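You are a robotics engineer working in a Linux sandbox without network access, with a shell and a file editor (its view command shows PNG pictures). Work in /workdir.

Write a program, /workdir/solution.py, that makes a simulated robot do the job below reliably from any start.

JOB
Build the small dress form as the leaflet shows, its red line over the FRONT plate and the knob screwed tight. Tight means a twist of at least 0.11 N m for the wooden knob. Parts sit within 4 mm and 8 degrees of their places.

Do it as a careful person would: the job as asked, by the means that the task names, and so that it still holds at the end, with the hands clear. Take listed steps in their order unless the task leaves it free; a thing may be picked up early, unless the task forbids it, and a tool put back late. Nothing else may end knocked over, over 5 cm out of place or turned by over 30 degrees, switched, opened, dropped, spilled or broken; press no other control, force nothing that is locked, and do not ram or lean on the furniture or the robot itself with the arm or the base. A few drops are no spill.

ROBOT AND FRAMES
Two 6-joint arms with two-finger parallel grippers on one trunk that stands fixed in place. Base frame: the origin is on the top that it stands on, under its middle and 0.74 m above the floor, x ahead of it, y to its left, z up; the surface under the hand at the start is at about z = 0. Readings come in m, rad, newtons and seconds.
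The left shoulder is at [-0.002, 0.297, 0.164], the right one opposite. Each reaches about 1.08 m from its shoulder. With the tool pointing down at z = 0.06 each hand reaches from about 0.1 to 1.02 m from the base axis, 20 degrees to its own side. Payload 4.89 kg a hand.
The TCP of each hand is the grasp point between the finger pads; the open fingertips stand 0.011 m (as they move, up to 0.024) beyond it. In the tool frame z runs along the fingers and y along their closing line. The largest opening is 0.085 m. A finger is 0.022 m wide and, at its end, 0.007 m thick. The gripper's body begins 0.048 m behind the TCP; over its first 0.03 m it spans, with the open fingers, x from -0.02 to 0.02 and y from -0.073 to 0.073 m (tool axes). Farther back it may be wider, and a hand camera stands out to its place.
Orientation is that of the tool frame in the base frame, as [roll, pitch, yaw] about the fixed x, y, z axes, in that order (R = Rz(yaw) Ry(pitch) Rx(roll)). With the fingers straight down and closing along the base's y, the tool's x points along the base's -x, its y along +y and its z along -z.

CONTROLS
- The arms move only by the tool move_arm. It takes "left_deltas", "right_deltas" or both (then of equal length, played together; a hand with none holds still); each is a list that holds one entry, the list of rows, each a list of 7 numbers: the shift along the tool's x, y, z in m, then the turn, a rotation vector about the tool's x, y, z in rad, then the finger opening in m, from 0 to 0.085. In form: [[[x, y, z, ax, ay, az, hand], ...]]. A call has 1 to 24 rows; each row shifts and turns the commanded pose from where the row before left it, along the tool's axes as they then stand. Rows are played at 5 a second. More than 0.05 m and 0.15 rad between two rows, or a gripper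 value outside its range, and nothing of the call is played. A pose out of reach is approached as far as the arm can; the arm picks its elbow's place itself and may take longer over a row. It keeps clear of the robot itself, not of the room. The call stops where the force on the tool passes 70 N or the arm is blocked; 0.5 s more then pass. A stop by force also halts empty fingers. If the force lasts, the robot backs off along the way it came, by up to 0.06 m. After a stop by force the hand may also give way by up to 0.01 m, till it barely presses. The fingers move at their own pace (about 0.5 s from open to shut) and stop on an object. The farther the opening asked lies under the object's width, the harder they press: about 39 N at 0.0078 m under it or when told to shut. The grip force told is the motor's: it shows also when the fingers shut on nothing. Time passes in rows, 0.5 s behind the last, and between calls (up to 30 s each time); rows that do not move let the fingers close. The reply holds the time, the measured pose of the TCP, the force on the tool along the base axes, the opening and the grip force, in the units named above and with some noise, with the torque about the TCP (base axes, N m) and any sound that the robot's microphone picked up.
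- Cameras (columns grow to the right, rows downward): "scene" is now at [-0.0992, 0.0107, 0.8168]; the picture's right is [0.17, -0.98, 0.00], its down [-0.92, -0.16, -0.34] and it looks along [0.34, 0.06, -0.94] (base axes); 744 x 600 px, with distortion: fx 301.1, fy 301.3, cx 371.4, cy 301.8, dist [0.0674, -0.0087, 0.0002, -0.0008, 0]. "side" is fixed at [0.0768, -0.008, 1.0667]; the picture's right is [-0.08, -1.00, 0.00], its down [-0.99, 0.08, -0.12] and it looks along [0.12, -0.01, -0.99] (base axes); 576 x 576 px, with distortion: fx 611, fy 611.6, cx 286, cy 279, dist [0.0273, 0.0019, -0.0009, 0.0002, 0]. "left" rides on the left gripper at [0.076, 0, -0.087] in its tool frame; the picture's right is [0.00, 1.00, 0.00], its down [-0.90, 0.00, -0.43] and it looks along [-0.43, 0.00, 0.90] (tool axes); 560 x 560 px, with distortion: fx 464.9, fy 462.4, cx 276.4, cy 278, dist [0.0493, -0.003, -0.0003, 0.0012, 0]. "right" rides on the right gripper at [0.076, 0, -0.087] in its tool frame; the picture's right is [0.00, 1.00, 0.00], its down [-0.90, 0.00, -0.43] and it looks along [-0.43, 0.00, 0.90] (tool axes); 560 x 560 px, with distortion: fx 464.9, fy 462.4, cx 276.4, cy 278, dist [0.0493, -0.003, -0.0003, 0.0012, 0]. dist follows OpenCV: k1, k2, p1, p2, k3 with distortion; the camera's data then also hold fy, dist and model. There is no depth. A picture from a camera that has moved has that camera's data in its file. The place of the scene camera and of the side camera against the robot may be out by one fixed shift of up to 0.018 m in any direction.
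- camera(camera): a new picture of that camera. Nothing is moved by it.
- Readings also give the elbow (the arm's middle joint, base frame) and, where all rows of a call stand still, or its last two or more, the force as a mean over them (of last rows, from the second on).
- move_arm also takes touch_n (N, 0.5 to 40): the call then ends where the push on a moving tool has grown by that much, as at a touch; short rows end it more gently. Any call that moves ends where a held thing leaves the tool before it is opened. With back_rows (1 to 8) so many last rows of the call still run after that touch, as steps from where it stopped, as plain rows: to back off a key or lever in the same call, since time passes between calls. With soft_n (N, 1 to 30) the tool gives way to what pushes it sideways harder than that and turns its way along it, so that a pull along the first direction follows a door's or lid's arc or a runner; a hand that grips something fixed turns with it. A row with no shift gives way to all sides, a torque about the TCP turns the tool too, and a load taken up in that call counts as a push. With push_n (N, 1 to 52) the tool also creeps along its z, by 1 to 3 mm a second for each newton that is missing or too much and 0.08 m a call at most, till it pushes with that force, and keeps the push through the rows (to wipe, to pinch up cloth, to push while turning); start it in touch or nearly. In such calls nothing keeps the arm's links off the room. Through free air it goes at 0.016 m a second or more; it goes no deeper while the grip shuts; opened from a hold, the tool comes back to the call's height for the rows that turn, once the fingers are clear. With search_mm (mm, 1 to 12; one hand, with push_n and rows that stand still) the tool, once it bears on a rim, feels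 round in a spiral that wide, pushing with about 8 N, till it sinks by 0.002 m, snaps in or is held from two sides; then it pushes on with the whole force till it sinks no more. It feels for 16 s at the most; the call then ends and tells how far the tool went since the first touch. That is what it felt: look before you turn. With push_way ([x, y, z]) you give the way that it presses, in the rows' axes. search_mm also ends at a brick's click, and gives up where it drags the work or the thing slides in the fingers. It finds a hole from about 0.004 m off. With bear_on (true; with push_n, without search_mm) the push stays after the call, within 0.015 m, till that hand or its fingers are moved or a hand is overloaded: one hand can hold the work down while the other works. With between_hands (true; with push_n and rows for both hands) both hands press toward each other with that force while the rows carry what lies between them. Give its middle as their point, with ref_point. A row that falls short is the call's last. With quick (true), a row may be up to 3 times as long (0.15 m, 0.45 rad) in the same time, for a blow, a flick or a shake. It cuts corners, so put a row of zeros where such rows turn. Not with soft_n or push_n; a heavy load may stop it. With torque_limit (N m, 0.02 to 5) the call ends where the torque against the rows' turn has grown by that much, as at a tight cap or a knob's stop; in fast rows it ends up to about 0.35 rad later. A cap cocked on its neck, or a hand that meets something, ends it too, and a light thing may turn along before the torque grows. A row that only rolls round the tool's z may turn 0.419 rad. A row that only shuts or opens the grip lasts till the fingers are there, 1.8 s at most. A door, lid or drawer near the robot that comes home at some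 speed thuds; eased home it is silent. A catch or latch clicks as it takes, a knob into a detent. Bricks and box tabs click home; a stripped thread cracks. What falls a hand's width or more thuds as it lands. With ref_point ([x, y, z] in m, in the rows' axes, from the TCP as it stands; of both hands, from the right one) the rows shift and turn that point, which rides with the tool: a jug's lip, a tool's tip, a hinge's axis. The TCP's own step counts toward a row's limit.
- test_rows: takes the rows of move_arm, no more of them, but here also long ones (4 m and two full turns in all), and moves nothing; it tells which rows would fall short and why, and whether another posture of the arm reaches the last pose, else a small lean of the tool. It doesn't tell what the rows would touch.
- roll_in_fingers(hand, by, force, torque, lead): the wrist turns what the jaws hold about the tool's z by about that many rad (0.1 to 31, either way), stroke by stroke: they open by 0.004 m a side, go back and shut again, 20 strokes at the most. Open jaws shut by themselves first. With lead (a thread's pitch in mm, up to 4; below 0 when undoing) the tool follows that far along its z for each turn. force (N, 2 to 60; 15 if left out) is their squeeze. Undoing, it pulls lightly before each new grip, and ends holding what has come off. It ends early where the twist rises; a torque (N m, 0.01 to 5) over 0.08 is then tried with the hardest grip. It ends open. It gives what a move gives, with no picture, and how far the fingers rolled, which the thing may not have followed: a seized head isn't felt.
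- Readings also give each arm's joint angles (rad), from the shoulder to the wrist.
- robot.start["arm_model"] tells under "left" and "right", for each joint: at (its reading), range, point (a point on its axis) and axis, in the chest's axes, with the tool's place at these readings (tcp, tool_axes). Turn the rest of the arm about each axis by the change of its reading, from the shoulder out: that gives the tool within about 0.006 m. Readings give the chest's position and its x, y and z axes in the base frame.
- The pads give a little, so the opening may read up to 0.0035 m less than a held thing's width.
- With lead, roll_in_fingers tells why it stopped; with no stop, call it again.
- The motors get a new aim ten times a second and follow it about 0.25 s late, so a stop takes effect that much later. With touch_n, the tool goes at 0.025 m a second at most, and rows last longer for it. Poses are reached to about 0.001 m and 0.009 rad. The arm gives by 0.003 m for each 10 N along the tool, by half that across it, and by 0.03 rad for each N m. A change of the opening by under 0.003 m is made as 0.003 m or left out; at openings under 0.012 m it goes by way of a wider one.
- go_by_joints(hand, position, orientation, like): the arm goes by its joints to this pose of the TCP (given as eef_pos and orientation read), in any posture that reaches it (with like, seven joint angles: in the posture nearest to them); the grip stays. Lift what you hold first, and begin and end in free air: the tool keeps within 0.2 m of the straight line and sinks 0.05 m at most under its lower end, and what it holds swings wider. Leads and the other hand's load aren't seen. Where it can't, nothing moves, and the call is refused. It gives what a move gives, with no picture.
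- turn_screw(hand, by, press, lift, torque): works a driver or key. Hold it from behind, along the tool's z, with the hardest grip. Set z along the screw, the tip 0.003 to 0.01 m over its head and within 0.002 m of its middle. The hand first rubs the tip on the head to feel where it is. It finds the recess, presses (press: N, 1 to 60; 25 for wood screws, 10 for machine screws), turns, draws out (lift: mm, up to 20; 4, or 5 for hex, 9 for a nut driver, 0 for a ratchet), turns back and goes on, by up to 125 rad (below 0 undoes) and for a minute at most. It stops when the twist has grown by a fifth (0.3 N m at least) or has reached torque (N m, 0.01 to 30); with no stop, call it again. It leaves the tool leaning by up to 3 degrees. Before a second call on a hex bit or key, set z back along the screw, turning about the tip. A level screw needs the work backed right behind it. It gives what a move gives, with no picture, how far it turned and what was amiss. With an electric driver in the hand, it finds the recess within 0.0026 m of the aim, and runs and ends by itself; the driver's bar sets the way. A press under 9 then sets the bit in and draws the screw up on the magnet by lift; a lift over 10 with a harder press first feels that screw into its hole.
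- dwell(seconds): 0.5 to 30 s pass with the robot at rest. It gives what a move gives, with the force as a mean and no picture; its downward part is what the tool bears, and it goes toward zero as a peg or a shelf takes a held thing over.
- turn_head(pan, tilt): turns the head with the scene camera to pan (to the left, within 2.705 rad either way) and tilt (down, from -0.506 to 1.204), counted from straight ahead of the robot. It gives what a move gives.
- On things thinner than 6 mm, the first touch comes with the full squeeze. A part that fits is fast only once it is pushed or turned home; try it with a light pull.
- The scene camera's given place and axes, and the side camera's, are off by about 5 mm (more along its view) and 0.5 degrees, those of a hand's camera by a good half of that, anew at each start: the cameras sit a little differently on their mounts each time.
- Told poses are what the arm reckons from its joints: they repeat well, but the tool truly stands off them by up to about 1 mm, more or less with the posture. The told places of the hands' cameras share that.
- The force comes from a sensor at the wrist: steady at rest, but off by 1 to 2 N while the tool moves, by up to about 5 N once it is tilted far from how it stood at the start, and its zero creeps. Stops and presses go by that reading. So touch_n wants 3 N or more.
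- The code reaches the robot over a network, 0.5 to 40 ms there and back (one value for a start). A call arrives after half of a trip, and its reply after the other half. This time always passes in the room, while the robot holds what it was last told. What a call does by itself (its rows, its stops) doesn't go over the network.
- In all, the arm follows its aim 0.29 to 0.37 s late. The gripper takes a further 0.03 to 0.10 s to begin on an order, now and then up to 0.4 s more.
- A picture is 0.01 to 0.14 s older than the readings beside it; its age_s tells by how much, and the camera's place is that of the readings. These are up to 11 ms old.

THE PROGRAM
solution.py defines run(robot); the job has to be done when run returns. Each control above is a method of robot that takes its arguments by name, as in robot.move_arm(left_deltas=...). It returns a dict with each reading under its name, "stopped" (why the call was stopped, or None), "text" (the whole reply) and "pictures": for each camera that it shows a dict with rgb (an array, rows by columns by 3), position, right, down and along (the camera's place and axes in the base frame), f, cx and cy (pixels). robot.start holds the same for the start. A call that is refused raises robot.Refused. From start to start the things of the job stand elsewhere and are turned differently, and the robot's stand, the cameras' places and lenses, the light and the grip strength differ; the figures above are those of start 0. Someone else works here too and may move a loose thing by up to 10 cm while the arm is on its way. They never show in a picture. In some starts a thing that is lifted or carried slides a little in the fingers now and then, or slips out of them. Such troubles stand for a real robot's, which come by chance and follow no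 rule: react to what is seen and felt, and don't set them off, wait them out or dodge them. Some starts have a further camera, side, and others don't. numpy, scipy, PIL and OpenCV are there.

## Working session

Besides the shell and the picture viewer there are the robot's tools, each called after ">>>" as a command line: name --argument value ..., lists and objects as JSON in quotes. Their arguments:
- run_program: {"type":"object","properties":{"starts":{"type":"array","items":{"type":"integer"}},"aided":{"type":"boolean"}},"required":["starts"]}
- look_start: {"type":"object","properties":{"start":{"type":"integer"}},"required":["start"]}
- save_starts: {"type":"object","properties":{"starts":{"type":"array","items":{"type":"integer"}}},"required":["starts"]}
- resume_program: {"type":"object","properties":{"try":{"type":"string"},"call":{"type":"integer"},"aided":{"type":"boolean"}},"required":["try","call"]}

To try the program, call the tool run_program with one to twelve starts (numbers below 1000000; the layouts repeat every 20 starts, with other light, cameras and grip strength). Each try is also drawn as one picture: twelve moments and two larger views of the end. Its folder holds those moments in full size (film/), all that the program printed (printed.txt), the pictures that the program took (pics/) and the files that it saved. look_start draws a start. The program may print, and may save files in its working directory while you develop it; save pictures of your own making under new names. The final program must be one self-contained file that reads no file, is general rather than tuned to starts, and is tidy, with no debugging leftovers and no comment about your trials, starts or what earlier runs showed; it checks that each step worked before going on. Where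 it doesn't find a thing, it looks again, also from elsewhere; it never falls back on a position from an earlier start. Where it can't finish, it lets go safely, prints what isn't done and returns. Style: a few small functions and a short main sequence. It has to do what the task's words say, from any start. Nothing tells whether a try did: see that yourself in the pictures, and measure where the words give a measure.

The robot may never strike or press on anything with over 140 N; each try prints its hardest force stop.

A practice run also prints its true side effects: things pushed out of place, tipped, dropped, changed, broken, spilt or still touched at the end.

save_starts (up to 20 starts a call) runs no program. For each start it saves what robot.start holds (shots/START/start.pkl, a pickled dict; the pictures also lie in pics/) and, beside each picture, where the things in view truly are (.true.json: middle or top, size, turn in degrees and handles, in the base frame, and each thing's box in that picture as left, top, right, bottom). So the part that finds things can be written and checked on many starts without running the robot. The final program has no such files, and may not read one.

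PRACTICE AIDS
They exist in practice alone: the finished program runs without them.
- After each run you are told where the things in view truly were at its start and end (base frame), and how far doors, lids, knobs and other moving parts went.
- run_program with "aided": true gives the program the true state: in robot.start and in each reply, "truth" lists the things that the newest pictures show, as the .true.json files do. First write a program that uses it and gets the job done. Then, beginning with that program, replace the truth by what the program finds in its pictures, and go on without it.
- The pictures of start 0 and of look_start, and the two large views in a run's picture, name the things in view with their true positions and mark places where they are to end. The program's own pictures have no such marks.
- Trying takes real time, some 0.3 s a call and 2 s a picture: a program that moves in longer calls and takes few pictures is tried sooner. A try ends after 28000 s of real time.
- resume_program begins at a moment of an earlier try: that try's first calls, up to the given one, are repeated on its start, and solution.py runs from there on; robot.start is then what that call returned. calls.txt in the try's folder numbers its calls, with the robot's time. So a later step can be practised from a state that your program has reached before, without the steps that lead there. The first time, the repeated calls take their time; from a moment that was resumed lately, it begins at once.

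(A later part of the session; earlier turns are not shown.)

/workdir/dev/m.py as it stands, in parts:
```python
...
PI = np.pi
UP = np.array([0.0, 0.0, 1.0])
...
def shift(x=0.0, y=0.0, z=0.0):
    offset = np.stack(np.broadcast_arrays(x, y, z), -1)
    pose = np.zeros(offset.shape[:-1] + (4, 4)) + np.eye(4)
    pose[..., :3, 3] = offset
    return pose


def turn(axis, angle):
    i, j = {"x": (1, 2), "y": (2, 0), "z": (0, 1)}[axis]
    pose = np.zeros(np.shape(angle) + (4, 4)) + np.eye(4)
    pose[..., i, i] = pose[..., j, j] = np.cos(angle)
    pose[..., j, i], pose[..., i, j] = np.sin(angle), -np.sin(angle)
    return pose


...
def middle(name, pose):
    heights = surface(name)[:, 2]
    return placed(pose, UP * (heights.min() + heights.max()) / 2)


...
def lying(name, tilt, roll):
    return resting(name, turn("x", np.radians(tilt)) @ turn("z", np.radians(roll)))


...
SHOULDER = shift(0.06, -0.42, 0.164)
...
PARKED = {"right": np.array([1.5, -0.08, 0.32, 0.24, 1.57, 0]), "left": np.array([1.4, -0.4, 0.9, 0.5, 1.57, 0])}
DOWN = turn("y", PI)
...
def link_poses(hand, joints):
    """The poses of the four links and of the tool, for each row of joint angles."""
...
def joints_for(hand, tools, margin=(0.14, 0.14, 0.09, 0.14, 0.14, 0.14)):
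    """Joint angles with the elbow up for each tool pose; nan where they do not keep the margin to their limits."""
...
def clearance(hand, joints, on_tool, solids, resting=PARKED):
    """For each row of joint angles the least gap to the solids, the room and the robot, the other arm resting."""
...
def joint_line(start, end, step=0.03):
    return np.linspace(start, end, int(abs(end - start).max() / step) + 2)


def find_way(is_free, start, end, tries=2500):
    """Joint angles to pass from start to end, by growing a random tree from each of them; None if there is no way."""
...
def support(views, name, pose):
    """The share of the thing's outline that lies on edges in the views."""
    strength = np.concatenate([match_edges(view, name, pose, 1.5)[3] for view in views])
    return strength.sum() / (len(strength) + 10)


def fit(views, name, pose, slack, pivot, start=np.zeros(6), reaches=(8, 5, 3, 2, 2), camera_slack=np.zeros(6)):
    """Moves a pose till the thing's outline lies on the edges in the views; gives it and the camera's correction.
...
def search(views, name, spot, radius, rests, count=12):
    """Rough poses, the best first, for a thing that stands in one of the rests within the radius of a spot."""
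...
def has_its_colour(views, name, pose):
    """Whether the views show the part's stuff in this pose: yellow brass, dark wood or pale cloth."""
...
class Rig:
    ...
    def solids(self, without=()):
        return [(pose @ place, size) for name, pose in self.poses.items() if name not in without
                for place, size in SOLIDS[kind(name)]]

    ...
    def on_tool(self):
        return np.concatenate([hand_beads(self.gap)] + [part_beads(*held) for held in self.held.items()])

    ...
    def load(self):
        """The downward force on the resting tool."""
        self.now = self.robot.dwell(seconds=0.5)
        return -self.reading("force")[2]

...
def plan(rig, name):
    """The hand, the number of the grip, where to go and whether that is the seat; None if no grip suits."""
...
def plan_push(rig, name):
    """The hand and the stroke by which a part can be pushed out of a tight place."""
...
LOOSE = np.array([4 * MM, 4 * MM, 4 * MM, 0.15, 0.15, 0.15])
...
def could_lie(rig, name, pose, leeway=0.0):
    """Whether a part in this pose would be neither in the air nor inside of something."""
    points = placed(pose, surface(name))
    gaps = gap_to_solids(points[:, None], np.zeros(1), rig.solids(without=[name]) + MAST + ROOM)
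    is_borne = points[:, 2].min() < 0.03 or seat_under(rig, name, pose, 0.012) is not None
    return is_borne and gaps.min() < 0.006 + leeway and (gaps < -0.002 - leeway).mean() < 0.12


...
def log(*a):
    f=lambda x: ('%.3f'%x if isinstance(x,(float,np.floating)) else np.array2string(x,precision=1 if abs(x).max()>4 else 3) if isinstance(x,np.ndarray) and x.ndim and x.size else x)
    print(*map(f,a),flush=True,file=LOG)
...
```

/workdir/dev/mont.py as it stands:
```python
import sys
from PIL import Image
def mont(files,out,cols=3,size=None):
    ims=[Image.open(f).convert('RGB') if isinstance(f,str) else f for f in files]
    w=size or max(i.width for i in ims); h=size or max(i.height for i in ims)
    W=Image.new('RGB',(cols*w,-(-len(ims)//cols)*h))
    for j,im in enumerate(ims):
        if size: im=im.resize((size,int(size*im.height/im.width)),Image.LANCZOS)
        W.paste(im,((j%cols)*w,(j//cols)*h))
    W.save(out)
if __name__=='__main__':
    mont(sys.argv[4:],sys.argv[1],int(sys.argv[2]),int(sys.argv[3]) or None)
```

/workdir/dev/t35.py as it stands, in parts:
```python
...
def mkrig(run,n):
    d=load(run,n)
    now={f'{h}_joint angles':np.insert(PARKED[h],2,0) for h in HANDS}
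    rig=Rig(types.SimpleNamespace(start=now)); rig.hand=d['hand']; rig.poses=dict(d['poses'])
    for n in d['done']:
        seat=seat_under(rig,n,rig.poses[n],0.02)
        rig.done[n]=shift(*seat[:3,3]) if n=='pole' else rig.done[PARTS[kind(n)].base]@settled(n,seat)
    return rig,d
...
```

```bash
cd /workdir/dev; cat > t42.py <<'E'
from t35 import *
rig,d=mkrig('30.202',69)
q0=joints_for('right',d['tool'],0.0)[0]; print(q0)
rig.now['right_joint angles']=np.insert(q0,2,0); rig.now['right_finger_gap']=float(d['gap'])
start,goal=q0,PARKED['right']
around=(rig.on_tool(), rig.solids() + rig.unseen, rig.joints)
at_ends = clearance(rig.hand, [start, goal], *around); print(at_ends)
def is_free(joints):
    near_ends = at_ends - 0.002 + 0.05 * abs(joints[:, None] - [start, goal]).max(2)
    return (clearance(rig.hand, joints, *around) > np.minimum(near_ends.min(1), 0.018)).all()
way=find_way(is_free,start,goal)
for w in way: print(w)
joints = np.concatenate([joint_line(a, b, 0.1) for a, b in zip(way, way[1:])])
L=link_poses('right',joints)
for q,T in zip(joints,L[-1]):
    w=inv(SHOULDER)@T@shift(z=-0.242)@DOWN
    print(q,T[:3,3],'wrist r',np.hypot(*w[:2,3]).round(3), 'back',joints_for('right',T,0.0)[0]-q)
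E
python t42.py
```

```text
[ 1.333 -0.203  2.578  2.281  2.269 -1.427]
[0.025 0.036]
[ 1.333 -0.203  2.578  2.281  2.269 -1.427]
[ 1.241 -0.235  2.424  2.053  2.282 -1.423]
[ 0.95  -0.252  0.333  1.456  1.839 -0.451]
[ 1.5  -0.08  0.32  0.24  1.57  0.  ]
[ 1.333 -0.203  2.578  2.281  2.269 -1.427] [ 0.144 -0.164  0.104] wrist r 0.316 back [0. 0. 0. 0. 0. 0.]
[ 1.303 -0.214  2.527  2.205  2.273 -1.426] [ 0.155 -0.158  0.12 ] wrist r 0.327 back [-0.  0.  0.  0.  0.  0.]
[ 1.272 -0.225  2.475  2.129  2.277 -1.424] [ 0.167 -0.152  0.137] wrist r 0.337 back [ 0.  0. -0.  0. -0.  0.]
[ 1.241 -0.235  2.424  2.053  2.282 -1.423] [ 0.178 -0.149  0.155] wrist r 0.347 back [ 0. -0.  0.  0. -0.  0.]
[ 1.241 -0.235  2.424  2.053  2.282 -1.423] [ 0.178 -0.149  0.155] wrist r 0.347 back [ 0. -0.  0.  0. -0.  0.]
[ 1.228 -0.236  2.324  2.024  2.261 -1.376] [ 0.19  -0.117  0.191] wrist r 0.367 back [-0. -0.  0.  0.  0. -0.]
[ 1.214 -0.237  2.225  1.996  2.24  -1.33 ] [ 0.201 -0.088  0.229] wrist r 0.383 back [ 0. -0.  0.  0. -0.  0.]
[ 1.2   -0.238  2.125  1.968  2.219 -1.284] [ 0.212 -0.063  0.271] wrist r 0.396 back [-0.  0.  0.  0.  0. -0.]
[ 1.186 -0.239  2.025  1.939  2.198 -1.238] [ 0.222 -0.042  0.314] wrist r 0.404 back [ 0.  0. -0. -0. -0.  0.]
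[ 1.172 -0.239  1.926  1.911  2.177 -1.191] [ 0.231 -0.025  0.36 ] wrist r 0.409 back [ 0.  0. -0. -0. -0.  0.]
[ 1.158 -0.24   1.826  1.882  2.156 -1.145] [ 0.238 -0.012  0.407] wrist r 0.409 back [ 0. -0.  0.  0. -0.  0.]
[ 1.144 -0.241  1.727  1.854  2.134 -1.099] [ 0.244 -0.003  0.455] wrist r 0.405 back [-0. -0.  0.  0.  0.  0.]
[ 1.131 -0.242  1.627  1.825  2.113 -1.053] [0.249 0.002 0.504] wrist r 0.397 back [ 0. -0.  0.  0. -0.  0.]
[ 1.117 -0.243  1.528  1.797  2.092 -1.006] [0.251 0.003 0.553] wrist r 0.385 back [-0. -0.  0.  0.  0.  0.]
[ 1.103 -0.243  1.428  1.769  2.071 -0.96 ] [ 0.252 -0.     0.602] wrist r 0.369 back [ 0. -0.  0. -0.  0. -0.]
[ 1.089 -0.244  1.329  1.74   2.05  -0.914] [ 0.251 -0.007  0.65 ] wrist r 0.35 back [0. 0. 0. 0. 0. 0.]
[ 1.075 -0.245  1.229  1.712  2.029 -0.868] [ 0.247 -0.018  0.698] wrist r 0.327 back [ 0. -0.  0.  0.  0. -0.]
[ 1.061 -0.246  1.13   1.683  2.008 -0.821] [ 0.241 -0.032  0.744] wrist r 0.301 back [ 0. -0.  0.  0.  0.  0.]
[ 1.047 -0.247  1.03   1.655  1.987 -0.775] [ 0.232 -0.05   0.788] wrist r 0.272 back [-0. -0.  0.  0.  0. -0.]
[ 1.034 -0.247  0.93   1.627  1.966 -0.729] [ 0.221 -0.07   0.83 ] wrist r 0.242 back [ 0. -0.  0.  0.  0. -0.]
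[ 1.02  -0.248  0.831  1.598  1.945 -0.682] [ 0.207 -0.093  0.869] wrist r 0.212 back [ 0. -0. -0. -0.  0. -0.]
[ 1.006 -0.249  0.731  1.57   1.924 -0.636] [ 0.191 -0.119  0.906] wrist r 0.182 back [0. 0. 0. 0. 0. 0.]
[ 0.992 -0.25   0.632  1.541  1.903 -0.59 ] [ 0.173 -0.146  0.94 ] wrist r 0.157 back [-0. -0. -0.  0. -0. -0.]
[ 0.978 -0.251  0.532  1.513  1.882 -0.544] [ 0.152 -0.176  0.97 ] wrist r 0.139 back [-0.  0. -0. -0. -0. -0.]
[ 0.964 -0.251  0.433  1.484  1.861 -0.497] [ 0.129 -0.206  0.996] wrist r 0.134 back [0.129 0.019 0.002 0.009 0.124 0.037]
[ 0.95  -0.252  0.333  1.456  1.839 -0.451] [ 0.104 -0.238  1.019] wrist r 0.145 back [ 0.779  0.128 -0.024 -0.068  0.754  0.265]
[ 0.95  -0.252  0.333  1.456  1.839 -0.451] [ 0.104 -0.238  1.019] wrist r 0.145 back [ 0.779  0.128 -0.024 -0.068  0.754  0.265]
[ 0.993 -0.239  0.332  1.362  1.819 -0.416] [ 0.101 -0.221  0.993] wrist r 0.138 back [ 0.504  0.079 -0.009 -0.023  0.475  0.192]
[ 1.035 -0.226  0.331  1.269  1.798 -0.382] [ 0.095 -0.206  0.966] wrist r 0.135 back [0.213 0.031 0.002 0.004 0.194 0.092]
[ 1.077 -0.213  0.33   1.175  1.777 -0.347] [ 0.086 -0.194  0.94 ] wrist r 0.134 back [ 0. -0.  0.  0.  0.  0.]
[ 1.119 -0.199  0.329  1.082  1.757 -0.312] [ 0.075 -0.185  0.913] wrist r 0.136 back [ 0. -0.  0.  0. -0. -0.]
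[ 1.162 -0.186  0.328  0.988  1.736 -0.278] [ 0.062 -0.179  0.886] wrist r 0.141 back [-0.  0. -0.  0.  0. -0.]
[ 1.204 -0.173  0.327  0.895  1.715 -0.243] [ 0.047 -0.177  0.861] wrist r 0.147 back [ 0. -0.  0.  0. -0. -0.]
[ 1.246 -0.16   0.326  0.801  1.694 -0.208] [ 0.032 -0.178  0.836] wrist r 0.155 back [ 0.  0. -0. -0.  0.  0.]
[ 1.289 -0.146  0.325  0.708  1.674 -0.174] [ 0.015 -0.183  0.813] wrist r 0.164 back [ 0. -0.  0.  0.  0.  0.]
[ 1.331 -0.133  0.324  0.614  1.653 -0.139] [-0.001 -0.191  0.791] wrist r 0.173 back [ 0. -0. -0.  0.  0. -0.]
[ 1.373 -0.12   0.323  0.521  1.632 -0.104] [-0.018 -0.202  0.772] wrist r 0.182 back [ 0.  0. -0. -0.  0.  0.]
[ 1.415 -0.107  0.322  0.427  1.611 -0.069] [-0.034 -0.216  0.754] wrist r 0.191 back [-0. -0.  0.  0. -0. -0.]
[ 1.458 -0.093  0.321  0.334  1.591 -0.035] [-0.049 -0.233  0.739] wrist r 0.2 back [-0. -0.  0.  0.  0.  0.]
[ 1.5  -0.08  0.32  0.24  1.57  0.  ] [-0.063 -0.252  0.726] wrist r 0.208 back [ 0. -0.  0.  0. -0.  0.]
```

```bash
cd /workdir/dev; cat rv.py; cat src/d_vision.py; grep -n "^snap\|^hunt\|^inspect\|MISHAP" ../runs/030_start224/log.txt | sed -n 38,110p | cut -c1-120
```

```text
# rv.py RUN out cols size n[:name,name][@zoomname] ... : overlays of believed poses on saved views
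import sys,glob,pickle
from m import *
from mont import *
def rundir(run):
    r,_,s=str(run).partition('.'); return glob.glob(f'../runs/{int(r):03d}_start{s or "*"}')[0]
def load(run,n):
    d=pickle.load(open(rundir(run)+'/v%03d.pkl'%int(n),'rb'))
    pic=d['picture']; pic['rgb']=cv2.imdecode(pic['png'],1)
    things={**d['poses'],**{k:d['tool']@v for k,v in d['held'].items()}}
    scr={k:placed(T,SHAPES[kind(k)].faces) for k,T in things.items()}; scr['fingers']=placed(d['tool'],finger_faces(d['gap']))
    d['things']=things; d['view']=View(pic,d['pose'],scr); return d
def draw(v,things,size=560,centre=None,span=None,gamma=.75,step=3.0):
    if centre is None: c=np.array([280,280.]); w=560
    else: c=v.project(centre); w=v.picture['f']*span/((centre-v.pose[:3,3])@v.pose[:3,2])
    k=size/w; M=np.array([[k,0,size/2-k*c[0]],[0,k,size/2-k*c[1]]])
    im=cv2.warpAffine(v.picture['rgb'],M,(size,size),flags=cv2.INTER_CUBIC); im=(255*(im/255.)**gamma).astype(np.uint8)
    for name,T in things.items():
        p,_=outline(v,name,T,max(step*2/k,1))
        for u in v.project(placed(T,p))@M[:,:2].T+M[:,2]: cv2.circle(im,tuple(map(int,np.round(u))),1,(0,255,255),-1) if size>700 else cv2.circle(im,tuple(map(int,np.round(u))),0,(0,255,255),-1)
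    return Image.fromarray(im)
if __name__=='__main__':
    run,cols,size=sys.argv[1],int(sys.argv[2]),int(sys.argv[3]); ims=[]
    for a in sys.argv[4:]:
        a,_,z=a.partition('@'); n,_,names=a.partition(':'); d=load(run,n); th=d['things']
        sel=th if names=='*' else {k:T for k,T in th.items() if any(k.startswith(x) for x in names.split(',') if x)}
        c=s=None
        if z:
            z=z.split(','); k=[k for k in th if k.startswith(z[0])][0]; c=placed(th[k],np.array(list(map(float,z[2:5])) if len(z)>2 else [0,0,0.])*MM); s=float(z[1])*MM
        ims.append(draw(d['view'],sel,size,c,s))
    mont(ims,'../pics/a.png',cols)
# ----------------------------------------------------------------------------------------------------------- seeing

class View:
    """A picture, the pose of its camera and the faces that stand in its way, by name."""

    def __init__(self, picture, pose, screens):
        self.picture, self.pose, self.screens = picture, pose, screens
        self.image = picture["rgb"].astype(np.float32)

    def project(self, points):
        lens = self.picture
        x, y, z = np.moveaxis((points - self.pose[:3, 3]) @ self.pose[:3, :3], -1, 0)
        x, y = x / np.maximum(z, 1e-3), y / np.maximum(z, 1e-3)
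        k1, k2, p1, p2 = lens["dist"][:4]
        r2 = np.minimum(x * x + y * y, 4)
        k = 1 + k1 * r2 + k2 * r2 * r2
        return np.stack([lens["cx"] + lens["f"] * (x * k + 2 * p1 * x * y + p2 * (r2 + 2 * x * x)),
                         lens["cy"] + lens["fy"] * (y * k + 2 * p2 * x * y + p1 * (r2 + 2 * y * y))], -1)

    def shows(self, pixels):
        return ((pixels > 4) & (pixels < np.array(self.image.shape[1::-1]) - 5)).all(-1)

    def eye_in(self, pose):
        return placed(inv(pose), self.pose[:3, 3])

    def only(self, *names):
        """The same view with none but the named screens."""
        return View(self.picture, self.pose, {name: self.screens[name] for name in names})

    def across(self, points, directions):
        """The pixels of points on edges, and the directions across these edges in the picture."""
        pixels = self.project(points)
        return pixels, unit(self.project(points + 1e-4 * directions) - pixels)[:, ::-1] * [-1, 1]


def finger_faces(gap):
    tip, y = tip_reach(gap) / MM, gap / 2 / MM
    boxes = [(13, 6, tip - 40, tip + 2, y + 4.5), (20, 18, -80, tip - 33, y + 16), (10, 5, tip - 40, tip - 8, y + 12)]
    return np.concatenate([block(*size, y=side * middle).faces for *size, middle in boxes for side in (-1, 1)])


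def is_hidden(points, eye, faces):
    rays, corners = points - eye, faces - eye
    normals = np.cross(corners[:, 1] - corners[:, 0], corners[:, 2] - corners[:, 0])
    levels = (normals * corners[:, 0]).sum(1)
    sides = np.cross(corners, np.roll(corners, -1, 1))
    middle = rays.mean(0)
    near = (levels < 0) & (sides @ middle < norm(sides, axis=2) * norm(rays - middle, axis=1).max()).all(1)
    hit = (rays * (1 - 0.003 / norm(rays, axis=1, keepdims=True))) @ normals[near].T < levels[near]
    for side in range(3):
        hit &= rays @ sides[near, side].T <= 0
    return hit.any(1)


def in_sight(view, name, pose, points):
    """Which of these points on a thing, given in its frame, the view should show."""
    points, others = placed(pose, points), [faces for other, faces in view.screens.items() if other != name]
    seen = view.shows(view.project(points))
    if seen.any():
        screens = np.concatenate([placed(pose, shape_of(name).faces)] + others)
        seen[seen] = ~is_hidden(points[seen], view.pose[:3, 3], screens)
    return seen


def outline(view, name, pose, spacing=4.0):
    """Points on those edges of a thing that the view should show, and the edges' directions, in the thing's frame."""
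    shape = shape_of(name)
    to_eye = unit(view.eye_in(pose) - shape.edges[:, :2].mean(1))
    facing = (shape.edges[:, 2:] * to_eye[:, None]).sum(2)
    ends = shape.edges[(facing.prod(1) < 0) | (shape.sharp & (facing.max(1) > 0.15)), :2]
    lengths = norm(np.diff(view.project(placed(pose, ends)), axis=1)[:, 0], axis=1)
    run = np.r_[0, np.cumsum(np.minimum(lengths, 1500))]
    index, share = np.divmod(np.interp(np.arange(spacing / 2, run[-1], spacing), run, np.arange(len(run))), 1)
    start, end = ends[index.astype(int)].transpose(1, 0, 2)
    points = start + share[:, None] * (end - start)
    keep = in_sight(view, name, pose, points)
    return points[keep], unit(end - start)[keep]


def nearest_edges(view, pixels, across, reach):
    """How far across each pixel the nearest clear edge lies, and its strength from 0 to 1."""
    steps = np.arange(-reach - 1.5, reach + 1.6, 0.5)
    line = pixels[:, None] + steps[:, None] * across[:, None]
    colours = np.mean([cv2.remap(view.image, np.float32(line + across[:, None, ::-1] * [side, -side]), None,
                                 cv2.INTER_CUBIC, borderMode=cv2.BORDER_REPLICATE) for side in (-1.5, 0, 1.5)], 0)
    change = colours[:, 3:] + colours[:, 2:-1] - colours[:, 1:-2] - colours[:, :-3]
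    size, contrast = norm(change, axis=2), norm(change / (colours[:, 2:-1] + colours[:, 1:-2] + 60), axis=2)
    before, here, after, offsets = size[:, :-2], size[:, 1:-1], size[:, 2:], steps[3:-2] - 0.25
    strength = np.minimum(contrast[:, 1:-1] / 0.15, 1) * (here >= before) * (here > after)
    best = np.argmax(strength * np.exp(-0.7 * (offsets / reach) ** 2), 1)
    before, here, after, strength = (a[np.arange(len(best)), best] for a in (before, here, after, strength))
    return offsets[best] + 0.25 * np.clip((before - after) / (before - 2 * here + after - 1e-6), -1, 1), strength


def match_edges(view, name, pose, reach):
    """Outline points, the pixels of the edges found near them, the directions across and the strengths."""
    points, directions = outline(view, name, pose)
    if len(points) < 8:
        return np.zeros((0, 3)), np.zeros((0, 2)), np.zeros((0, 2)), np.zeros(0)
    pixels, across = view.across(placed(pose, points), directions @ pose[:3, :3].T)
    offsets, strength = nearest_edges(view, pixels, across, reach)
    return points, pixels + offsets[:, None] * across, across, strength


def support(views, name, pose):
    """The share of the thing's outline that lies on edges in the views."""
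    strength = np.concatenate([match_edges(view, name, pose, 1.5)[3] for view in views])
    return strength.sum() / (len(strength) + 10)


def fit(views, name, pose, slack, pivot, start=np.zeros(6), reaches=(8, 5, 3, 2, 2), camera_slack=np.zeros(6)):
    """Moves a pose till the thing's outline lies on the edges in the views; gives it and the camera's correction.

    The slack tells how far it is expected to shift along and turn about the axes of the pivot.
    """
    scale = np.r_[slack, camera_slack]
    freedoms = np.diag(scale)[scale > 0]

    def poses_at(x):
        twists = x @ freedoms
        return pivot @ from_twist(twists[:6]) @ inv(pivot) @ pose, from_twist(twists[6:])

    def as_told(x):
        thing, correction = poses_at(x)
        return [view.pose @ inv(view.pose @ correction) @ thing for view in views]

    def misses(x):
        return np.concatenate([((view.project(placed(thing, points)) - pixels) * across).sum(1)
                               for view, thing, (points, pixels, across, _) in zip(views, as_told(x), matches)])

    x = np.r_[start, np.zeros(6)][scale > 0]
    for reach in reaches:
        matches = [match_edges(view, name, thing, reach) for view, thing in zip(views, as_told(x))]
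        trust = np.concatenate([match[3] for match in matches]) ** 2
        trust *= 100 * len(views) / (len(trust) + 100)
        miss, step = misses(x), 0 * x
        slopes = np.array([(misses(x + 0.01 * axis) - miss) / 0.01 for axis in np.eye(len(x))])
        for k in range(8):
            weights = trust / (1 + ((miss + step @ slopes) / (reach * max(0.25, 0.7 ** k))) ** 2)
            step = -np.linalg.solve(slopes * weights @ slopes.T + np.eye(len(x)), slopes * weights @ miss + x)
        x = x + step
    return poses_at(x)


def edge_maps(view, tolerance):
    """For each of eight directions, how clear an edge lies within so many pixels."""
    image = cv2.GaussianBlur(view.image, (0, 0), 0.8 + tolerance / 6)
    gx, gy = (cv2.Sobel(image, cv2.CV_32F, *order) * (0.8 + tolerance / 6) / (image + 30) for order in ((1, 0), (0, 1)))
    change = [norm(gx * np.cos(k * PI / 8) + gy * np.sin(k * PI / 8), axis=2) for k in range(8)]
    disc = cv2.getStructuringElement(cv2.MORPH_ELLIPSE, (2 * int(tolerance * 0.7) + 1,) * 2)
    maps = [cv2.dilate(np.float32(np.clip((change[k] - 2 * change[k - 4]) / 0.3, 0, 1)), disc) for k in range(8)]
    maps = np.array([cv2.GaussianBlur(edges, (0, 0), tolerance / 2.5) for edges in maps])
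    maps[:, [0, -1]] = maps[:, :, [0, -1]] = 0
    return maps - 0.4 * maps.mean(0)


def look_up(maps, directions, pixels):
    column, row = np.moveaxis(np.clip(pixels + 0.5, 0, np.array(maps.shape[:0:-1]) - 1).astype(int), -1, 0)
    return maps[directions, row, column]


def sketch(view, name, pose, count=90):
    """Some points of the outline in the thing's frame, and which of the eight directions runs across each."""
    points, directions = outline(view, name, pose)
    chosen = np.unique(np.linspace(0, len(points), count, endpoint=False).astype(int))[:len(points)]
    across = view.across(placed(pose, points[chosen]), directions[chosen] @ pose[:3, :3].T)[1]
    return points[chosen], np.round(np.arctan2(across[:, 1], across[:, 0]) / (PI / 8)).astype(int) % 8


def locate(views, name, pose, slack, pivot):
    """The best fit from several likely starts within the slack, and its support."""
    starts = np.random.default_rng(0).normal(size=(3000, 6))
    variants = pivot @ from_twist(starts * slack) @ inv(pivot) @ pose
    scores = -0.005 * (starts ** 2).sum(1)
    for view in views:
        points, directions = sketch(view, name, pose)
        pixels = view.project(placed_in_each(variants, points))
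        scores += look_up(edge_maps(view, 3), directions, pixels).sum(1) / (len(points) + 10) / len(views)
    fits = [fit(views, name, pose, slack, pivot, start)[0] for start in [0 * slack, *starts[np.argsort(-scores)[:4]]]]
    return max(((pose, support(views, name, pose)) for pose in fits), key=lambda found: found[1])


def search(views, name, spot, radius, rests, count=12):
    """Rough poses, the best first, for a thing that stands in one of the rests within the radius of a spot."""
    size = max(norm(placed(rest, surface(name))[:, :2], axis=1).max() for rest in rests)
    top = max(placed(rest, surface(name))[:, 2].max() for rest in rests)
    step = max(size / 20, 0.0025)
    margin, span = int(size / step) + 2, int(radius / step)
    z, y, x = np.mgrid[0:top / step + 2, -span - margin:span + margin + 1, -span - margin:span + margin + 1] * step
    volumes = []
    for view in views:
        maps = edge_maps(view, step * view.picture["f"] / norm(view.pose[:3, 3] - spot))
        volume = look_up(maps, slice(None), view.project(np.stack([x, y, z], -1) + spot))
        volumes.append(np.lib.stride_tricks.sliding_window_view(volume, (2 * span + 1,) * 2, (2, 3)))
    found = []
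    for pose in [turn("z", yaw) @ rest for rest in rests for yaw in np.arange(0, 2 * PI, 2 * step / size)]:
        scores, total = 0, 10
        for view, volume in zip(views, volumes):
            points, directions = sketch(view.only(), name, shift(*spot) @ pose)
            i, j, k = np.round(placed(pose, points) / step).astype(int).T
            scores, total = scores + volume[directions, k, j + margin, i + margin].sum(0), total + len(points)
        j, i = np.unravel_index(np.argmax(scores), np.shape(scores))
        found.append((scores[j, i] / total, shift(*spot + step * np.array([i - span, j - span, 0])) @ pose))
    return [pose for _, pose in sorted(found, key=lambda item: -item[0])[:count]]


def red_line(views, name, pose):
    """Up to 1 if the views show the red line where this pose has it, down to -1 if they show none there."""
    if name not in ("hip", "waist", "bust"):
        return 0
    middles = shape_of(name).edges[:, :2].mean(1)
    _, y, z = middles[(abs(middles[:, 0]) < 1e-4) & (middles[:, 1] < -0.0135)].T
    heights = np.linspace(0.002, z.max() - 0.002, 20)
    line, votes = np.c_[0 * heights, np.interp(heights, z, y) - 0.0005, heights], []
    for view in views:
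        red, green = view.image[..., 0], view.image[..., 1]
        is_red = cv2.dilate(np.uint8(red - green > 0.3 * (red + green + 20)), np.ones((11, 11)))
        seen = in_sight(view, name, pose, line) & (unit(view.eye_in(pose) - line)[:, 1] < -0.3)
        votes += list(2.0 * look_up(is_red[None], 0, view.project(placed(pose, line[seen]))) - 1)
    return sum(votes) / (len(votes) + 5)


def colours_at(view, points):
    return look_up(view.image.transpose(2, 0, 1), slice(None), view.project(points)) + 8


def has_its_colour(views, name, pose):
    """Whether the views show the part's stuff in this pose: yellow brass, dark wood or pale cloth."""
    faces, colours = shape_of(name).faces, []
    normals = np.cross(faces[:, 1] - faces[:, 0], faces[:, 2] - faces[:, 0])
    for view in views:
        areas = (normals @ view.eye_in(pose)).clip(0).cumsum()
        points = faces[np.searchsorted(areas, np.linspace(0, areas[-1], 150))].mean(1)
        colours.append(colours_at(view, placed(pose, points[in_sight(view, name, pose, points)])))
    red, green, blue = np.concatenate(colours, 1)
    brass, wood = blue < 0.66 * green, (green < 90) & (red > 1.17 * green)
    right = brass if name in ("pole", "dish", "neck plate") else wood if name in ("column", "knob") else ~brass & ~wood
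    return right.sum() > 0.15 * len(right)


def brass_beyond(view, pose):
    """How far the pole's brass goes on below this pose; its long edges cannot tell that it has slid along them."""
    facing = view.eye_in(pose) * [1, 1, 0]
    line = placed(pose, 0.005 * facing / abs(facing).max() - np.arange(80)[:, None] * MM * UP)
    _, green, blue = colours_at(view, line)
    return np.cumprod((blue < 0.48 * green) & view.shows(view.project(line))).sum() * MM

141:MISHAP it slipped out of the fingers
143:snap 38 327.000
145:snap 39 334.500
146:hunt column [0.128 0.086 0.   ] 60 0.603 [   68.1   157.1    47.4 -1487.2  2762.7   141. ]
148:snap 40 344.600
150:snap 41 349.100
152:snap 42 353.300
153:inspect column [   67.    149.8    44.4 -1026.   2833.    359.1] 0.000 True
155:snap 43 364.700
157:snap 44 369.400
158:hunt column [0.08 0.09 0.  ] 60 0.660 [   65.5   158.1    37.2 -2927.7 -1036.9  -171.1]
160:snap 45 379.100
162:snap 46 383.000
164:snap 47 387.600
165:inspect column [  63.3  159.1   23.  2946.1  965.9   70.1] 0.000 True
167:snap 48 397.900
169:snap 49 402.700
170:hunt column [0.26 0.09 0.  ] 55 0.565 [  153.2    -3.2    32.6 -2198.9   -53.3    77.9]
172:snap 50 413.200
174:snap 51 415.600
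177:snap 52 431.200
178:inspect column [  150.5    -0.     30.9 -2432.2  -102.3   108.5] 0.000 True
180:snap 53 446.600
183:snap 54 457.300
184:hunt column [ 0.08 -0.09  0.  ] 8 0.435 [  149.7  -189.     20.8    79.  -1727.1    16.8]
186:snap 55 468.600
188:snap 56 473.200
189:hunt column [0.08 0.27 0.  ] 60 0.000 [  63.7  159.    24.4 2507.4 1702.4  -52.3]
191:snap 57 485.500
193:snap 58 490.300
194:hunt column [ 0.26 -0.09  0.  ] 60 0.676 [ 324.3 -122.5   22.3 2286.1   57.3 2033.6]
196:snap 59 500.800
198:snap 60 503.800
200:snap 61 508.200
201:inspect column [  325.8  -123.6    23.  -2166.8  -195.  -2199.9] 0.653 True
203:snap 62 521.500
205:snap 63 527.100
206:hunt column [0.26 0.27 0.  ] 60 0.514 [ 179.4  296.5    2.8  133.   -64.2 1637.8]
208:snap 64 539.600
210:snap 65 542.100
213:snap 66 556.900
214:inspect column [ 184.7  288.9   -7.  -173.9    4.3 1587.8] 0.000 True
216:snap 67 572.500
218:snap 68 574.200
219:hunt column [0.44 0.09 0.  ] 0 0 None
221:snap 69 584.400
223:snap 70 588.800
224:hunt column [ 0.44 -0.09  0.  ] 34 0.612 [ 325.4 -112.5   19.8   13.5 1217.7  -87.6]
226:snap 71 602.300
228:snap 72 605.700
230:snap 73 607.700
231:inspect column [  362.1  -118.     32.3  2491.6   -50.9 -1698.7] 0.774 True
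248:MISHAP the fingers can neither grip nor push it
250:snap 74 639.800
252:snap 75 643.000
254:snap 76 647.200
255:inspect column [  362.2  -118.3    34.6  2677.5    95.8 -1383.5] 0.854 True
272:MISHAP the fingers can neither grip nor push it
274:snap 77 678.500
276:snap 78 681.900
278:snap 79 684.900
279:inspect column [ 325.1 -123.3    7.1 -111.8  975.   -31. ] 0.876 True
296:MISHAP the fingers can neither grip nor push it
298:snap 80 717.500
300:snap 81 721.000
302:snap 82 726.000
303:inspect column [ 321.6 -123.3   10.  1711.4  220.  2562. ] 0.850 True
320:MISHAP the fingers can neither grip nor push it
322:snap 83 757.900
324:snap 84 761.500
326:snap 85 763.500
327:inspect column [  361.9  -118.2    26.7   -67.7 -2169.9   152.5] 0.861 False
329:snap 86 773.800
```

```bash
cd /workdir/dev; python rv.py 30.224 4 420 38 39 43 44 48 49 53 54 71:column 72:column 73:column 77:column
```

```text
(no output)
```

View /workdir/pics/a.png

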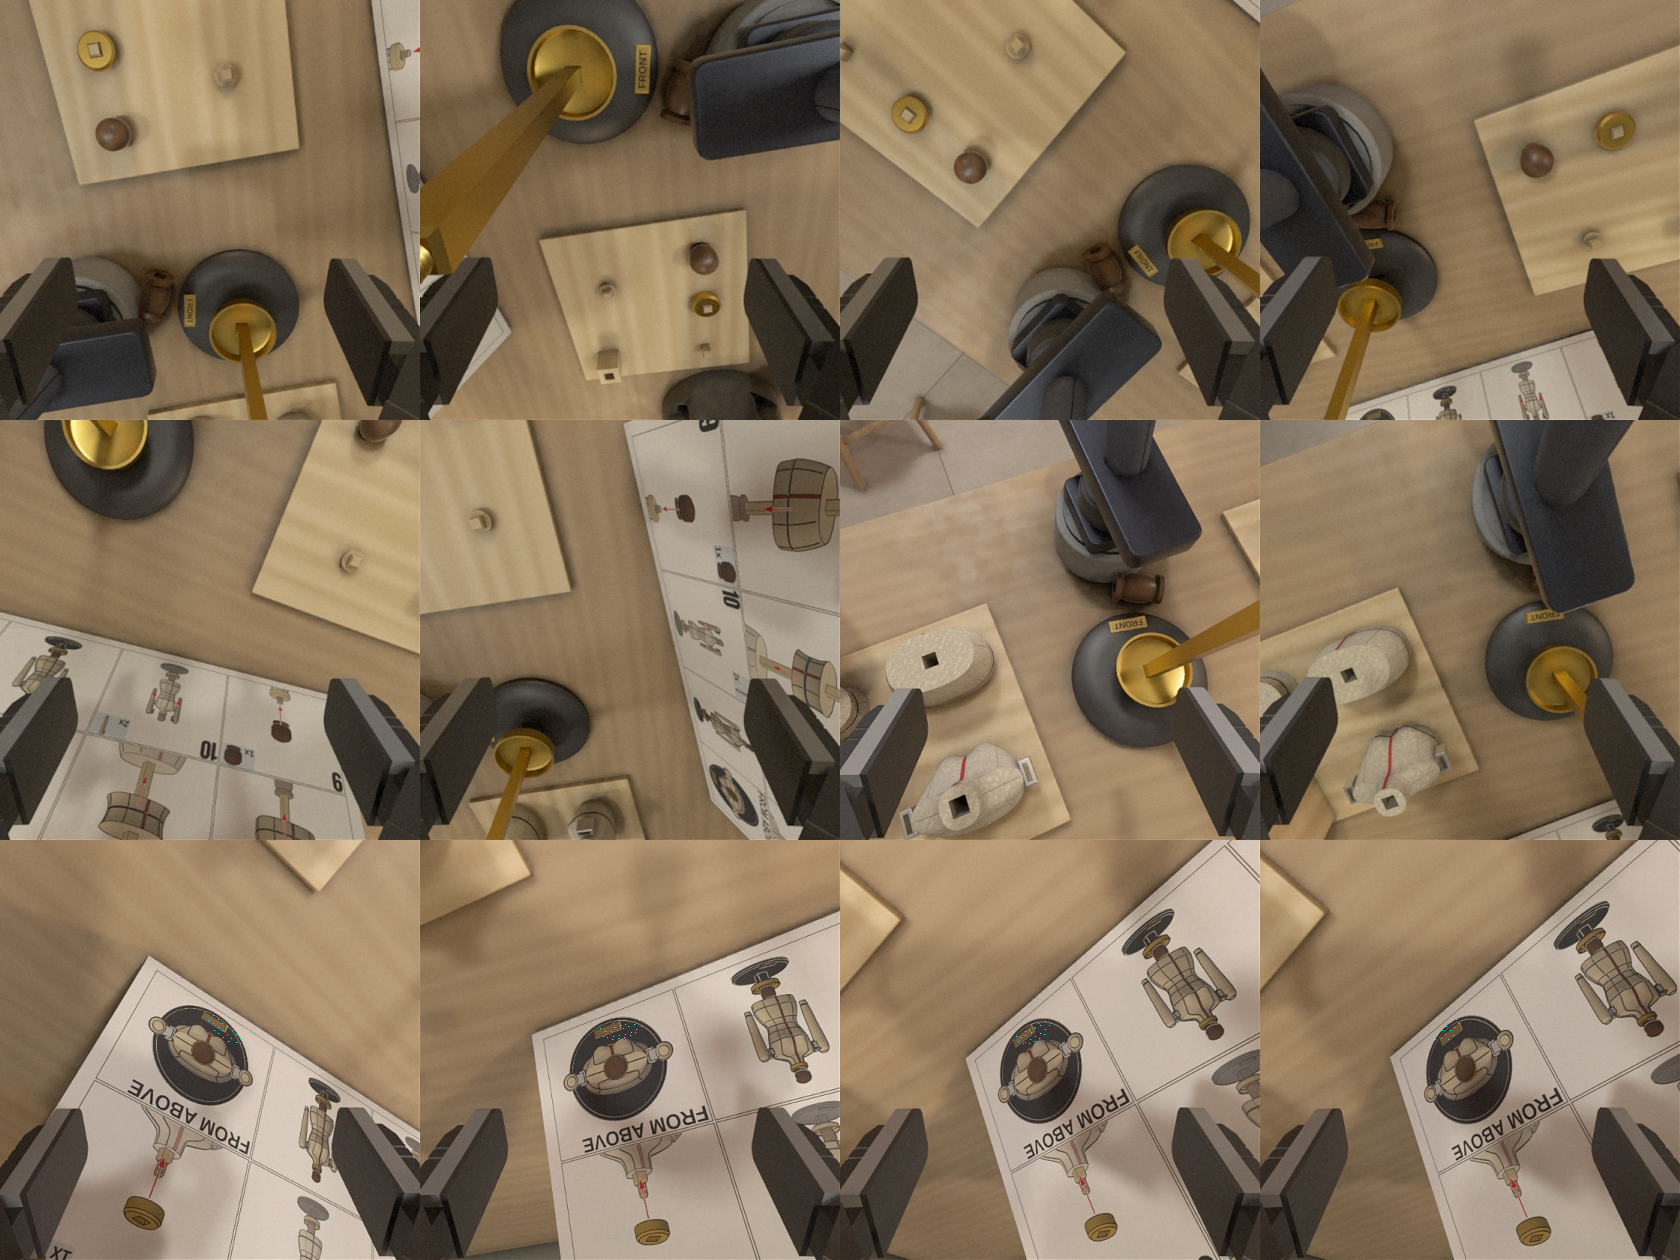

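```bash
cd /workdir/dev; cat > t43.py <<'E'
from t35 import *
import time
name='column'; true=np.array([.066,.005,.014])
rests = [lying(name, tilt, roll) for tilt in range(0, 360, 30) for roll in (0, 90)]
for ns,spot in (((38,39),[.128,.086,0]),((43,44),[.08,.09,0]),((53,54),[.08,-.09,0])):
    rig,d=mkrig('30.224',ns[0]); views=[load('30.224',n)['view'] for n in ns]
    t=time.time(); P=search(views,name,np.array(spot)+0.004*UP,0.11,rests,2000); print(len(P),time.time()-t)
    dist=np.array([norm(middle(name,p)-true) for p in P]); print('ranks',np.nonzero(dist<0.012)[0][:10])
    for i in np.nonzero(dist<0.012)[0][:3]:
        p=P[i]; f=fit(views,name,p,LOOSE,shift(*middle(name,p)),reaches=(14, 9, 6, 4, 2.5, 2))[0]
        print(i,could_lie(rig,name,p,.004),has_its_colour(views,name,p),middle(name,f),f[:3,2],[round(support([v],name,f),2) for v in views])
    ok=[i for i,p in enumerate(P[:60]) if could_lie(rig,name,p,.004)]; print(len(ok),[tuple((middle(name,P[i])[:2]*1000).round()) for i in ok[:6]])
E
python t43.py
```

```text
768 6.7107343673706055
ranks [167 171 183 185 191 196 197 204 207 220]
167 True True [0.066 0.005 0.015] [0.412 0.911 0.005] [np.float32(0.79), np.float32(0.64)]
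171 True True [0.066 0.005 0.015] [0.41  0.912 0.005] [np.float32(0.8), np.float32(0.65)]
183 True True [ 0.072 -0.005  0.013] [ 0.974 -0.222  0.033] [np.float32(0.71), np.float32(0.6)]
60 [(np.float64(66.0), np.float64(158.0)), (np.float64(66.0), np.float64(158.0)), (np.float64(66.0), np.float64(158.0)), (np.float64(66.0), np.float64(158.0)), (np.float64(66.0), np.float64(158.0)), (np.float64(66.0), np.float64(158.0))]
768 5.121473789215088
ranks [146 153 158 160 162 164 166 171 173 181]
146 True True [0.066 0.005 0.015] [0.408 0.913 0.019] [np.float32(0.77), np.float32(0.71)]
153 True True [0.071 0.005 0.021] [ 0.169  0.976 -0.134] [np.float32(0.6), np.float32(0.66)]
158 True True [0.066 0.005 0.015] [0.413 0.911 0.014] [np.float32(0.76), np.float32(0.69)]
60 [(np.float64(62.0), np.float64(158.0)), (np.float64(65.0), np.float64(158.0)), (np.float64(65.0), np.float64(158.0)), (np.float64(68.0), np.float64(158.0)), (np.float64(65.0), np.float64(158.0)), (np.float64(65.0), np.float64(158.0))]
768 3.8878121376037598
ranks []
34 [(np.float64(112.0), np.float64(-57.0)), (np.float64(115.0), np.float64(-60.0)), (np.float64(112.0), np.float64(-57.0)), (np.float64(115.0), np.float64(-60.0)), (np.float64(143.0), np.float64(-105.0)), (np.float64(140.0), np.float64(-105.0))]
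```

```bash
cd /workdir/dev; cp -r src src_v5; cat sub.py; cat t39.py | head -80; cat > t44.py <<'E'
from t35 import *
import time
name='column'
rig,d=mkrig('30.224',38)
a=np.arctan2(.911,.412); P=turn('z',a)@turn('y',PI/2); P=shift(*np.array([.066,.005,.0141])-middle(name,P))@P
rig.poses[name]=P; rig.lost={}
t=time.time(); print(plan(rig,name),time.time()-t)
try: print(plan_push(rig,name),time.time()-t)
except Mishap as e: print(e,time.time()-t)
E
python t44.py
```

```text
def sub(p,*pairs):
    s=open(p).read()
    for a,b in pairs:
        assert s.count(a)==1,(p,a,s.count(a)); s=s.replace(a,b)
    open(p,'w').write(s)
from fall import *
import fall
from multiprocessing import Pool
F=pickle.load(open('falls.pkl','rb'))
def simpush(rig,name,start,end):
    xml={}
    class X:
        class MjModel:
            from_xml_string=staticmethod(lambda s:s)
    fall.mujoco=X; s=model(rig,name); fall.mujoco=mujoco
    s=s.replace('</worldbody>',f'<body mocap="true"><geom type="box" size="0.011 0.007 0.02" pos="0 0 {tip_reach(0.)-.02}" friction="0.8"/></body></worldbody>')
    M=mujoco.MjModel.from_xml_string(s); D=mujoco.MjData(M); T=rig.poses[name]
    D.qpos[:]=np.r_[T[:3,3],np.array(quat(T).split(),float)]; D.mocap_quat[0]=np.array(quat(start).split(),float)
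    n=int(norm((end-start)[:3,3])/.025*1000)
    for k in range(n): D.mocap_pos[0]=start[:3,3]+(end-start)[:3,3]*k/n; mujoco.mj_step(M,D)
    D.mocap_pos[0]=[0,0,5]; mujoco.mj_step(M,D,2000)
    T=shift(*D.qpos[:3]); T[:3,:3]=Rotation.from_quat(np.roll(D.qpos[3:],-1)).as_matrix(); return T
def job(i):
    n,name,pose=F[i]; rig=state(n,name); rig.remove(name); rig.poses[name]=pose; rig.margin=NARROW; out=[i,name,(middle(name,pose)*1000).round()]
    for k in range(4):
        if merits(rig,name,rig.poses[name],True).any(): return out+['OK']
        t=time.time()
        try: hand,a,b=plan_push(rig,name)
        except Mishap: return out+['STUCK',len(list(ways_out(rig,name))),'%.0fs'%(time.time()-t)]
        rig.poses[name]=simpush(rig,name,a,b); out+=['%.0fs'%(time.time()-t),((b-a)[:2,3]*1000).round(),(middle(name,rig.poses[name])*1000).round()]
    return out+['MANY']
if __name__=='__main__':
    for r in Pool(2).imap(job,eval(sys.argv[1])): print(*r,flush=True)
plan column 4 0
plan column 0 0
plan column 0 0
plan column 0 0
plan column 0 0
plan column 0 0
plan column 0 0
plan column 0 0
plan column 4 0
plan column 0 0
plan column 0 0
plan column 0 0
plan column 0 0
plan column 0 0
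plan column 0 0
plan column 0 0
None 7.47331976890564
('right', array([[ 0.879,  0.139, -0.455,  0.078],
       [-0.279, -0.624, -0.73 ,  0.053],
       [-0.386,  0.769, -0.51 ,  0.027],
       [ 0.   ,  0.   ,  0.   ,  1.   ]]), array([[ 0.879,  0.139, -0.455,  0.076],
       [-0.279, -0.624, -0.73 , -0.024],
       [-0.386,  0.769, -0.51 ,  0.027],
       [ 0.   ,  0.   ,  0.   ,  1.   ]])) 11.37450385093689
```

```bash
cd /workdir/dev; cat > t45.py <<'E'
import glob,re,numpy as np
R=[]
for f in glob.glob('../runs/02[458]_*/log.txt')+glob.glob('../runs/030_*/log.txt'):
    for l in open(f):
        if l.startswith('travel'):
            q=np.array(re.search(r'\[(.*?)\]',l).group(1).split(),float)
            R.append((0.425*np.sin(q[1])+0.392*np.sin(q[1]+q[2])+0.1*np.cos(q[1]+q[2]-q[3]),q[2],f[8:20],l[:70]))
R.sort(); r=np.array([x[0] for x in R]); print(len(R),[(t,(r<t).sum()) for t in (0.05,.08,.1,.12,.125,.15,.2)]); print(*R[:12],sep='\n')
E
python t45.py; grep -c "did not get where" ../runs/0{19,24,25,28,30}_*/log.txt | grep -v ":0"
```

```text
4732 [(0.05, np.int64(0)), (0.08, np.int64(2)), (0.1, np.int64(2)), (0.12, np.int64(3)), (0.125, np.int64(204)), (0.15, np.int64(213)), (0.2, np.int64(503))]
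(np.float64(0.07462120375517801), np.float64(2.474), '030_start229', 'travel right [-0.37  -1.209  2.474  1.45   1.499  2.778] [0.036 0.026]')
(np.float64(0.07713413322592308), np.float64(2.475), '024_start109', 'travel right [-0.357 -1.2    2.475  1.461  1.502  2.791] [0.036 0.028]')
(np.float64(0.11615138131528194), np.float64(2.329), '030_start201', 'travel right [ 0.316 -1.021  2.329  1.329  1.531 -1.08 ] [0.034 0.017]')
(np.float64(0.12243201565167111), np.float64(0.9), '024_start100', 'travel left [ 1.4  -0.4   0.9   0.5   1.57  0.  ] [0.036 0.036] 2\n')
(np.float64(0.12243201565167111), np.float64(0.9), '024_start100', 'travel left [ 1.4  -0.4   0.9   0.5   1.57  0.  ] [0.036 0.036] 3\n')
(np.float64(0.12243201565167111), np.float64(0.9), '024_start100', 'travel left [ 1.4  -0.4   0.9   0.5   1.57  0.  ] [0.036 0.036] 3\n')
(np.float64(0.12243201565167111), np.float64(0.9), '024_start100', 'travel left [ 1.4  -0.4   0.9   0.5   1.57  0.  ] [0.036 0.036] 4\n')
(np.float64(0.12243201565167111), np.float64(0.9), '024_start103', 'travel left [ 1.4  -0.4   0.9   0.5   1.57  0.  ] [0.015 0.036] 3\n')
(np.float64(0.12243201565167111), np.float64(0.9), '024_start103', 'travel left [ 1.4  -0.4   0.9   0.5   1.57  0.  ] [0.025 0.036] 3\n')
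(np.float64(0.12243201565167111), np.float64(0.9), '024_start103', 'travel left [ 1.4  -0.4   0.9   0.5   1.57  0.  ] [0.028 0.036] 3\n')
(np.float64(0.12243201565167111), np.float64(0.9), '024_start103', 'travel left [ 1.4  -0.4   0.9   0.5   1.57  0.  ] [0.036 0.036] 2\n')
(np.float64(0.12243201565167111), np.float64(0.9), '024_start103', 'travel left [ 1.4  -0.4   0.9   0.5   1.57  0.  ] [0.036 0.036] 2\n')
../runs/030_start202/log.txt:2
```

```bash
cd /workdir; for s in 208 229; do echo == $s; grep -c "^snap" runs/030_start$s/log.txt; grep "^=====\|^plan\|^set down\|MISHAP\|^try" runs/030_start$s/log.txt | cut -c1-100; done
```

```text
== 208
153
===== pole 134.900
plan pole 4 12
try (0, 0) 0.000 False 5.858 [0.  0.4 0. ]
===== dish 199.200
plan dish 4 14
try (0, 0) 0.000 False 203.915 [ 0.2 -0.3  0.7]
===== column 264.800
plan column 4 0
plan column 0 0
plan column 10 70
set down True [ 0.9 -0.7  0.3 -0.7 -1.6 -5.1]
plan column 4 0
plan column 0 0
plan column 0 0
plan column 10 64
set down True [ 0.   0.2  0.3 -0.3 -0.4  5.4]
plan column 4 0
plan column 0 0
plan column 10 84
set down True [ 0.394 -0.031  0.931 -1.472 -3.581  2.807]
plan column 4 0
plan column 0 0
plan column 0 0
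plan column 10 58
set down True [-0.2 -0.  -0.7 -4.8  3.6 -1.7]
plan column 4 0
plan column 0 0
plan column 10 40
set down True [-0.46   0.323  0.858 -1.114 -0.358  0.775]
plan column 4 0
plan column 0 0
plan column 0 0
plan column 10 65
set down True [ 0.7 -0.3 -0.7 -1.6 -4.5 -6.4]
plan column 4 0
plan column 0 0
plan column 10 70
set down True [ 0.123 -0.002  1.052  2.615  1.722  0.024]
plan column 4 15
try (0, 0) 0.000 False 199.312 [-0.3  0.8  0.5]
===== hip 781.000
plan hip 1 0
plan hip 10 18
set down True [-0.297  0.633  0.641  0.227 -3.207 -2.188]
plan hip 1 1
try (0, 0) 0.000 False 157.016 [0.3 0.6 0.6]
===== waist 906.100
plan waist 1 0
plan waist 10 10
set down True [-0.166 -0.61   0.138 -2.339  1.597  3.312]
plan waist 1 6
try (0, 0) 0.000 False 106.350 [0.1 0.5 1.4]
===== bust 1059.200
plan bust 1 58
try (0, 0) 0.000 False 79.048 [0.3 0.9 0.7]
===== neck plate 1124.200
plan neck plate 4 65
try (0, 0) 0.000 False 3.356 [0.7 0.  0.2]
===== knob 1189.800
plan knob 6 84
try (0, 0) 0.000 True 6.940 [ 1.1 -0.6  1.2]
===== first arm 1406.800
plan first arm 2 5
try (0, 0) 0.000 False 2.347 [0.3 0.5 0.3]
===== second arm 1476.300
plan second arm 1 1
try (0, 0) 0.000 False 1.919 [0.2 1.  0.6]
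===== first arm 1538.000
END {'MISHAP': 0, 'hunt': 0, 'DROP': 0}
== 229
159
===== pole 122.100
plan pole 4 12
try (0, 0) 0.000 False 5.241 [-2.2  1.1  0.1]
===== dish 187.800
plan dish 4 21
try (0, 0) 0.000 False 203.308 [0.3 1.5 0. ]
===== column 253.500
plan column 4 0
plan column 0 0
plan column 10 59
set down True [ 0.481  0.051  1.26   1.111 -3.964 -2.913]
plan column 4 0
plan column 0 0
plan column 0 0
plan column 10 56
set down True [-0.506 -0.544 -0.829  3.386 -2.178 -0.418]
plan column 4 0
plan column 0 0
plan column 10 41
set down True [ 0.1  0.3  1.2  1.9 -4.3 -2.5]
plan column 4 0
plan column 0 0
plan column 0 0
plan column 10 43
set down True [  0.    0.7  -0.4 -10.3   1.6  -0.5]
plan column 4 0
plan column 0 0
plan column 10 26
set down True [ 0.065 -0.543  0.45  -3.108 -0.568 -2.   ]
plan column 4 0
plan column 0 0
plan column 0 0
plan column 10 36
set down True [ 0.1 -0.8 -0.1 -1.7 -1.  -4.5]
plan column 4 0
plan column 0 0
plan column 10 94
set down True [ 0.125 -0.317  1.194  1.368  3.073  0.892]
plan column 4 0
plan column 0 0
plan column 0 0
plan column 10 50
set down True [ 0.74  -0.095 -0.097 -2.969  3.354  1.511]
plan column 4 0
plan column 0 0
plan column 10 31
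set down True [ 0.4  0.1  0.1  5.5 -2.7 -5.9]
plan column 4 11
try (0, 0) 0.000 False 198.689 [1.3 0.6 0.6]
===== hip 995.600
plan hip 1 0
plan hip 10 33
set down True [-1.144 -0.515 -0.008  1.188 -1.475  3.111]
plan hip 1 3
try (0, 0) 0.000 False 157.010 [-2.4 -0.9 -2.6]
===== waist 1120.700
plan waist 1 1
try (0, 0) 0.000 False 107.495 [-2.7 -0.4 -2.4]
===== bust 1187.200
plan bust 1 62
try (0, 0) 0.000 False 78.823 [-0.7 -0.3 -1.2]
===== neck plate 1247.600
plan neck plate 4 65
try (0, 0) 0.000 False 3.016 [-0.9  0.2 -0.9]
===== knob 1299.700
plan knob 6 84
try (0, 0) 0.000 True 7.055 [-1.3  0.1  0.4]
===== first arm 1507.700
plan first arm 2 13
try (0, 0) 0.000 False 3.037 [-1.   0.4 -0.9]
===== second arm 1570.600
plan second arm 1 4
try (0, 0) 0.000 False 2.212 [0.7 0.2 1. ]
===== first arm 1639.300
END {'MISHAP': 0, 'hunt': 0, 'DROP': 0}
```

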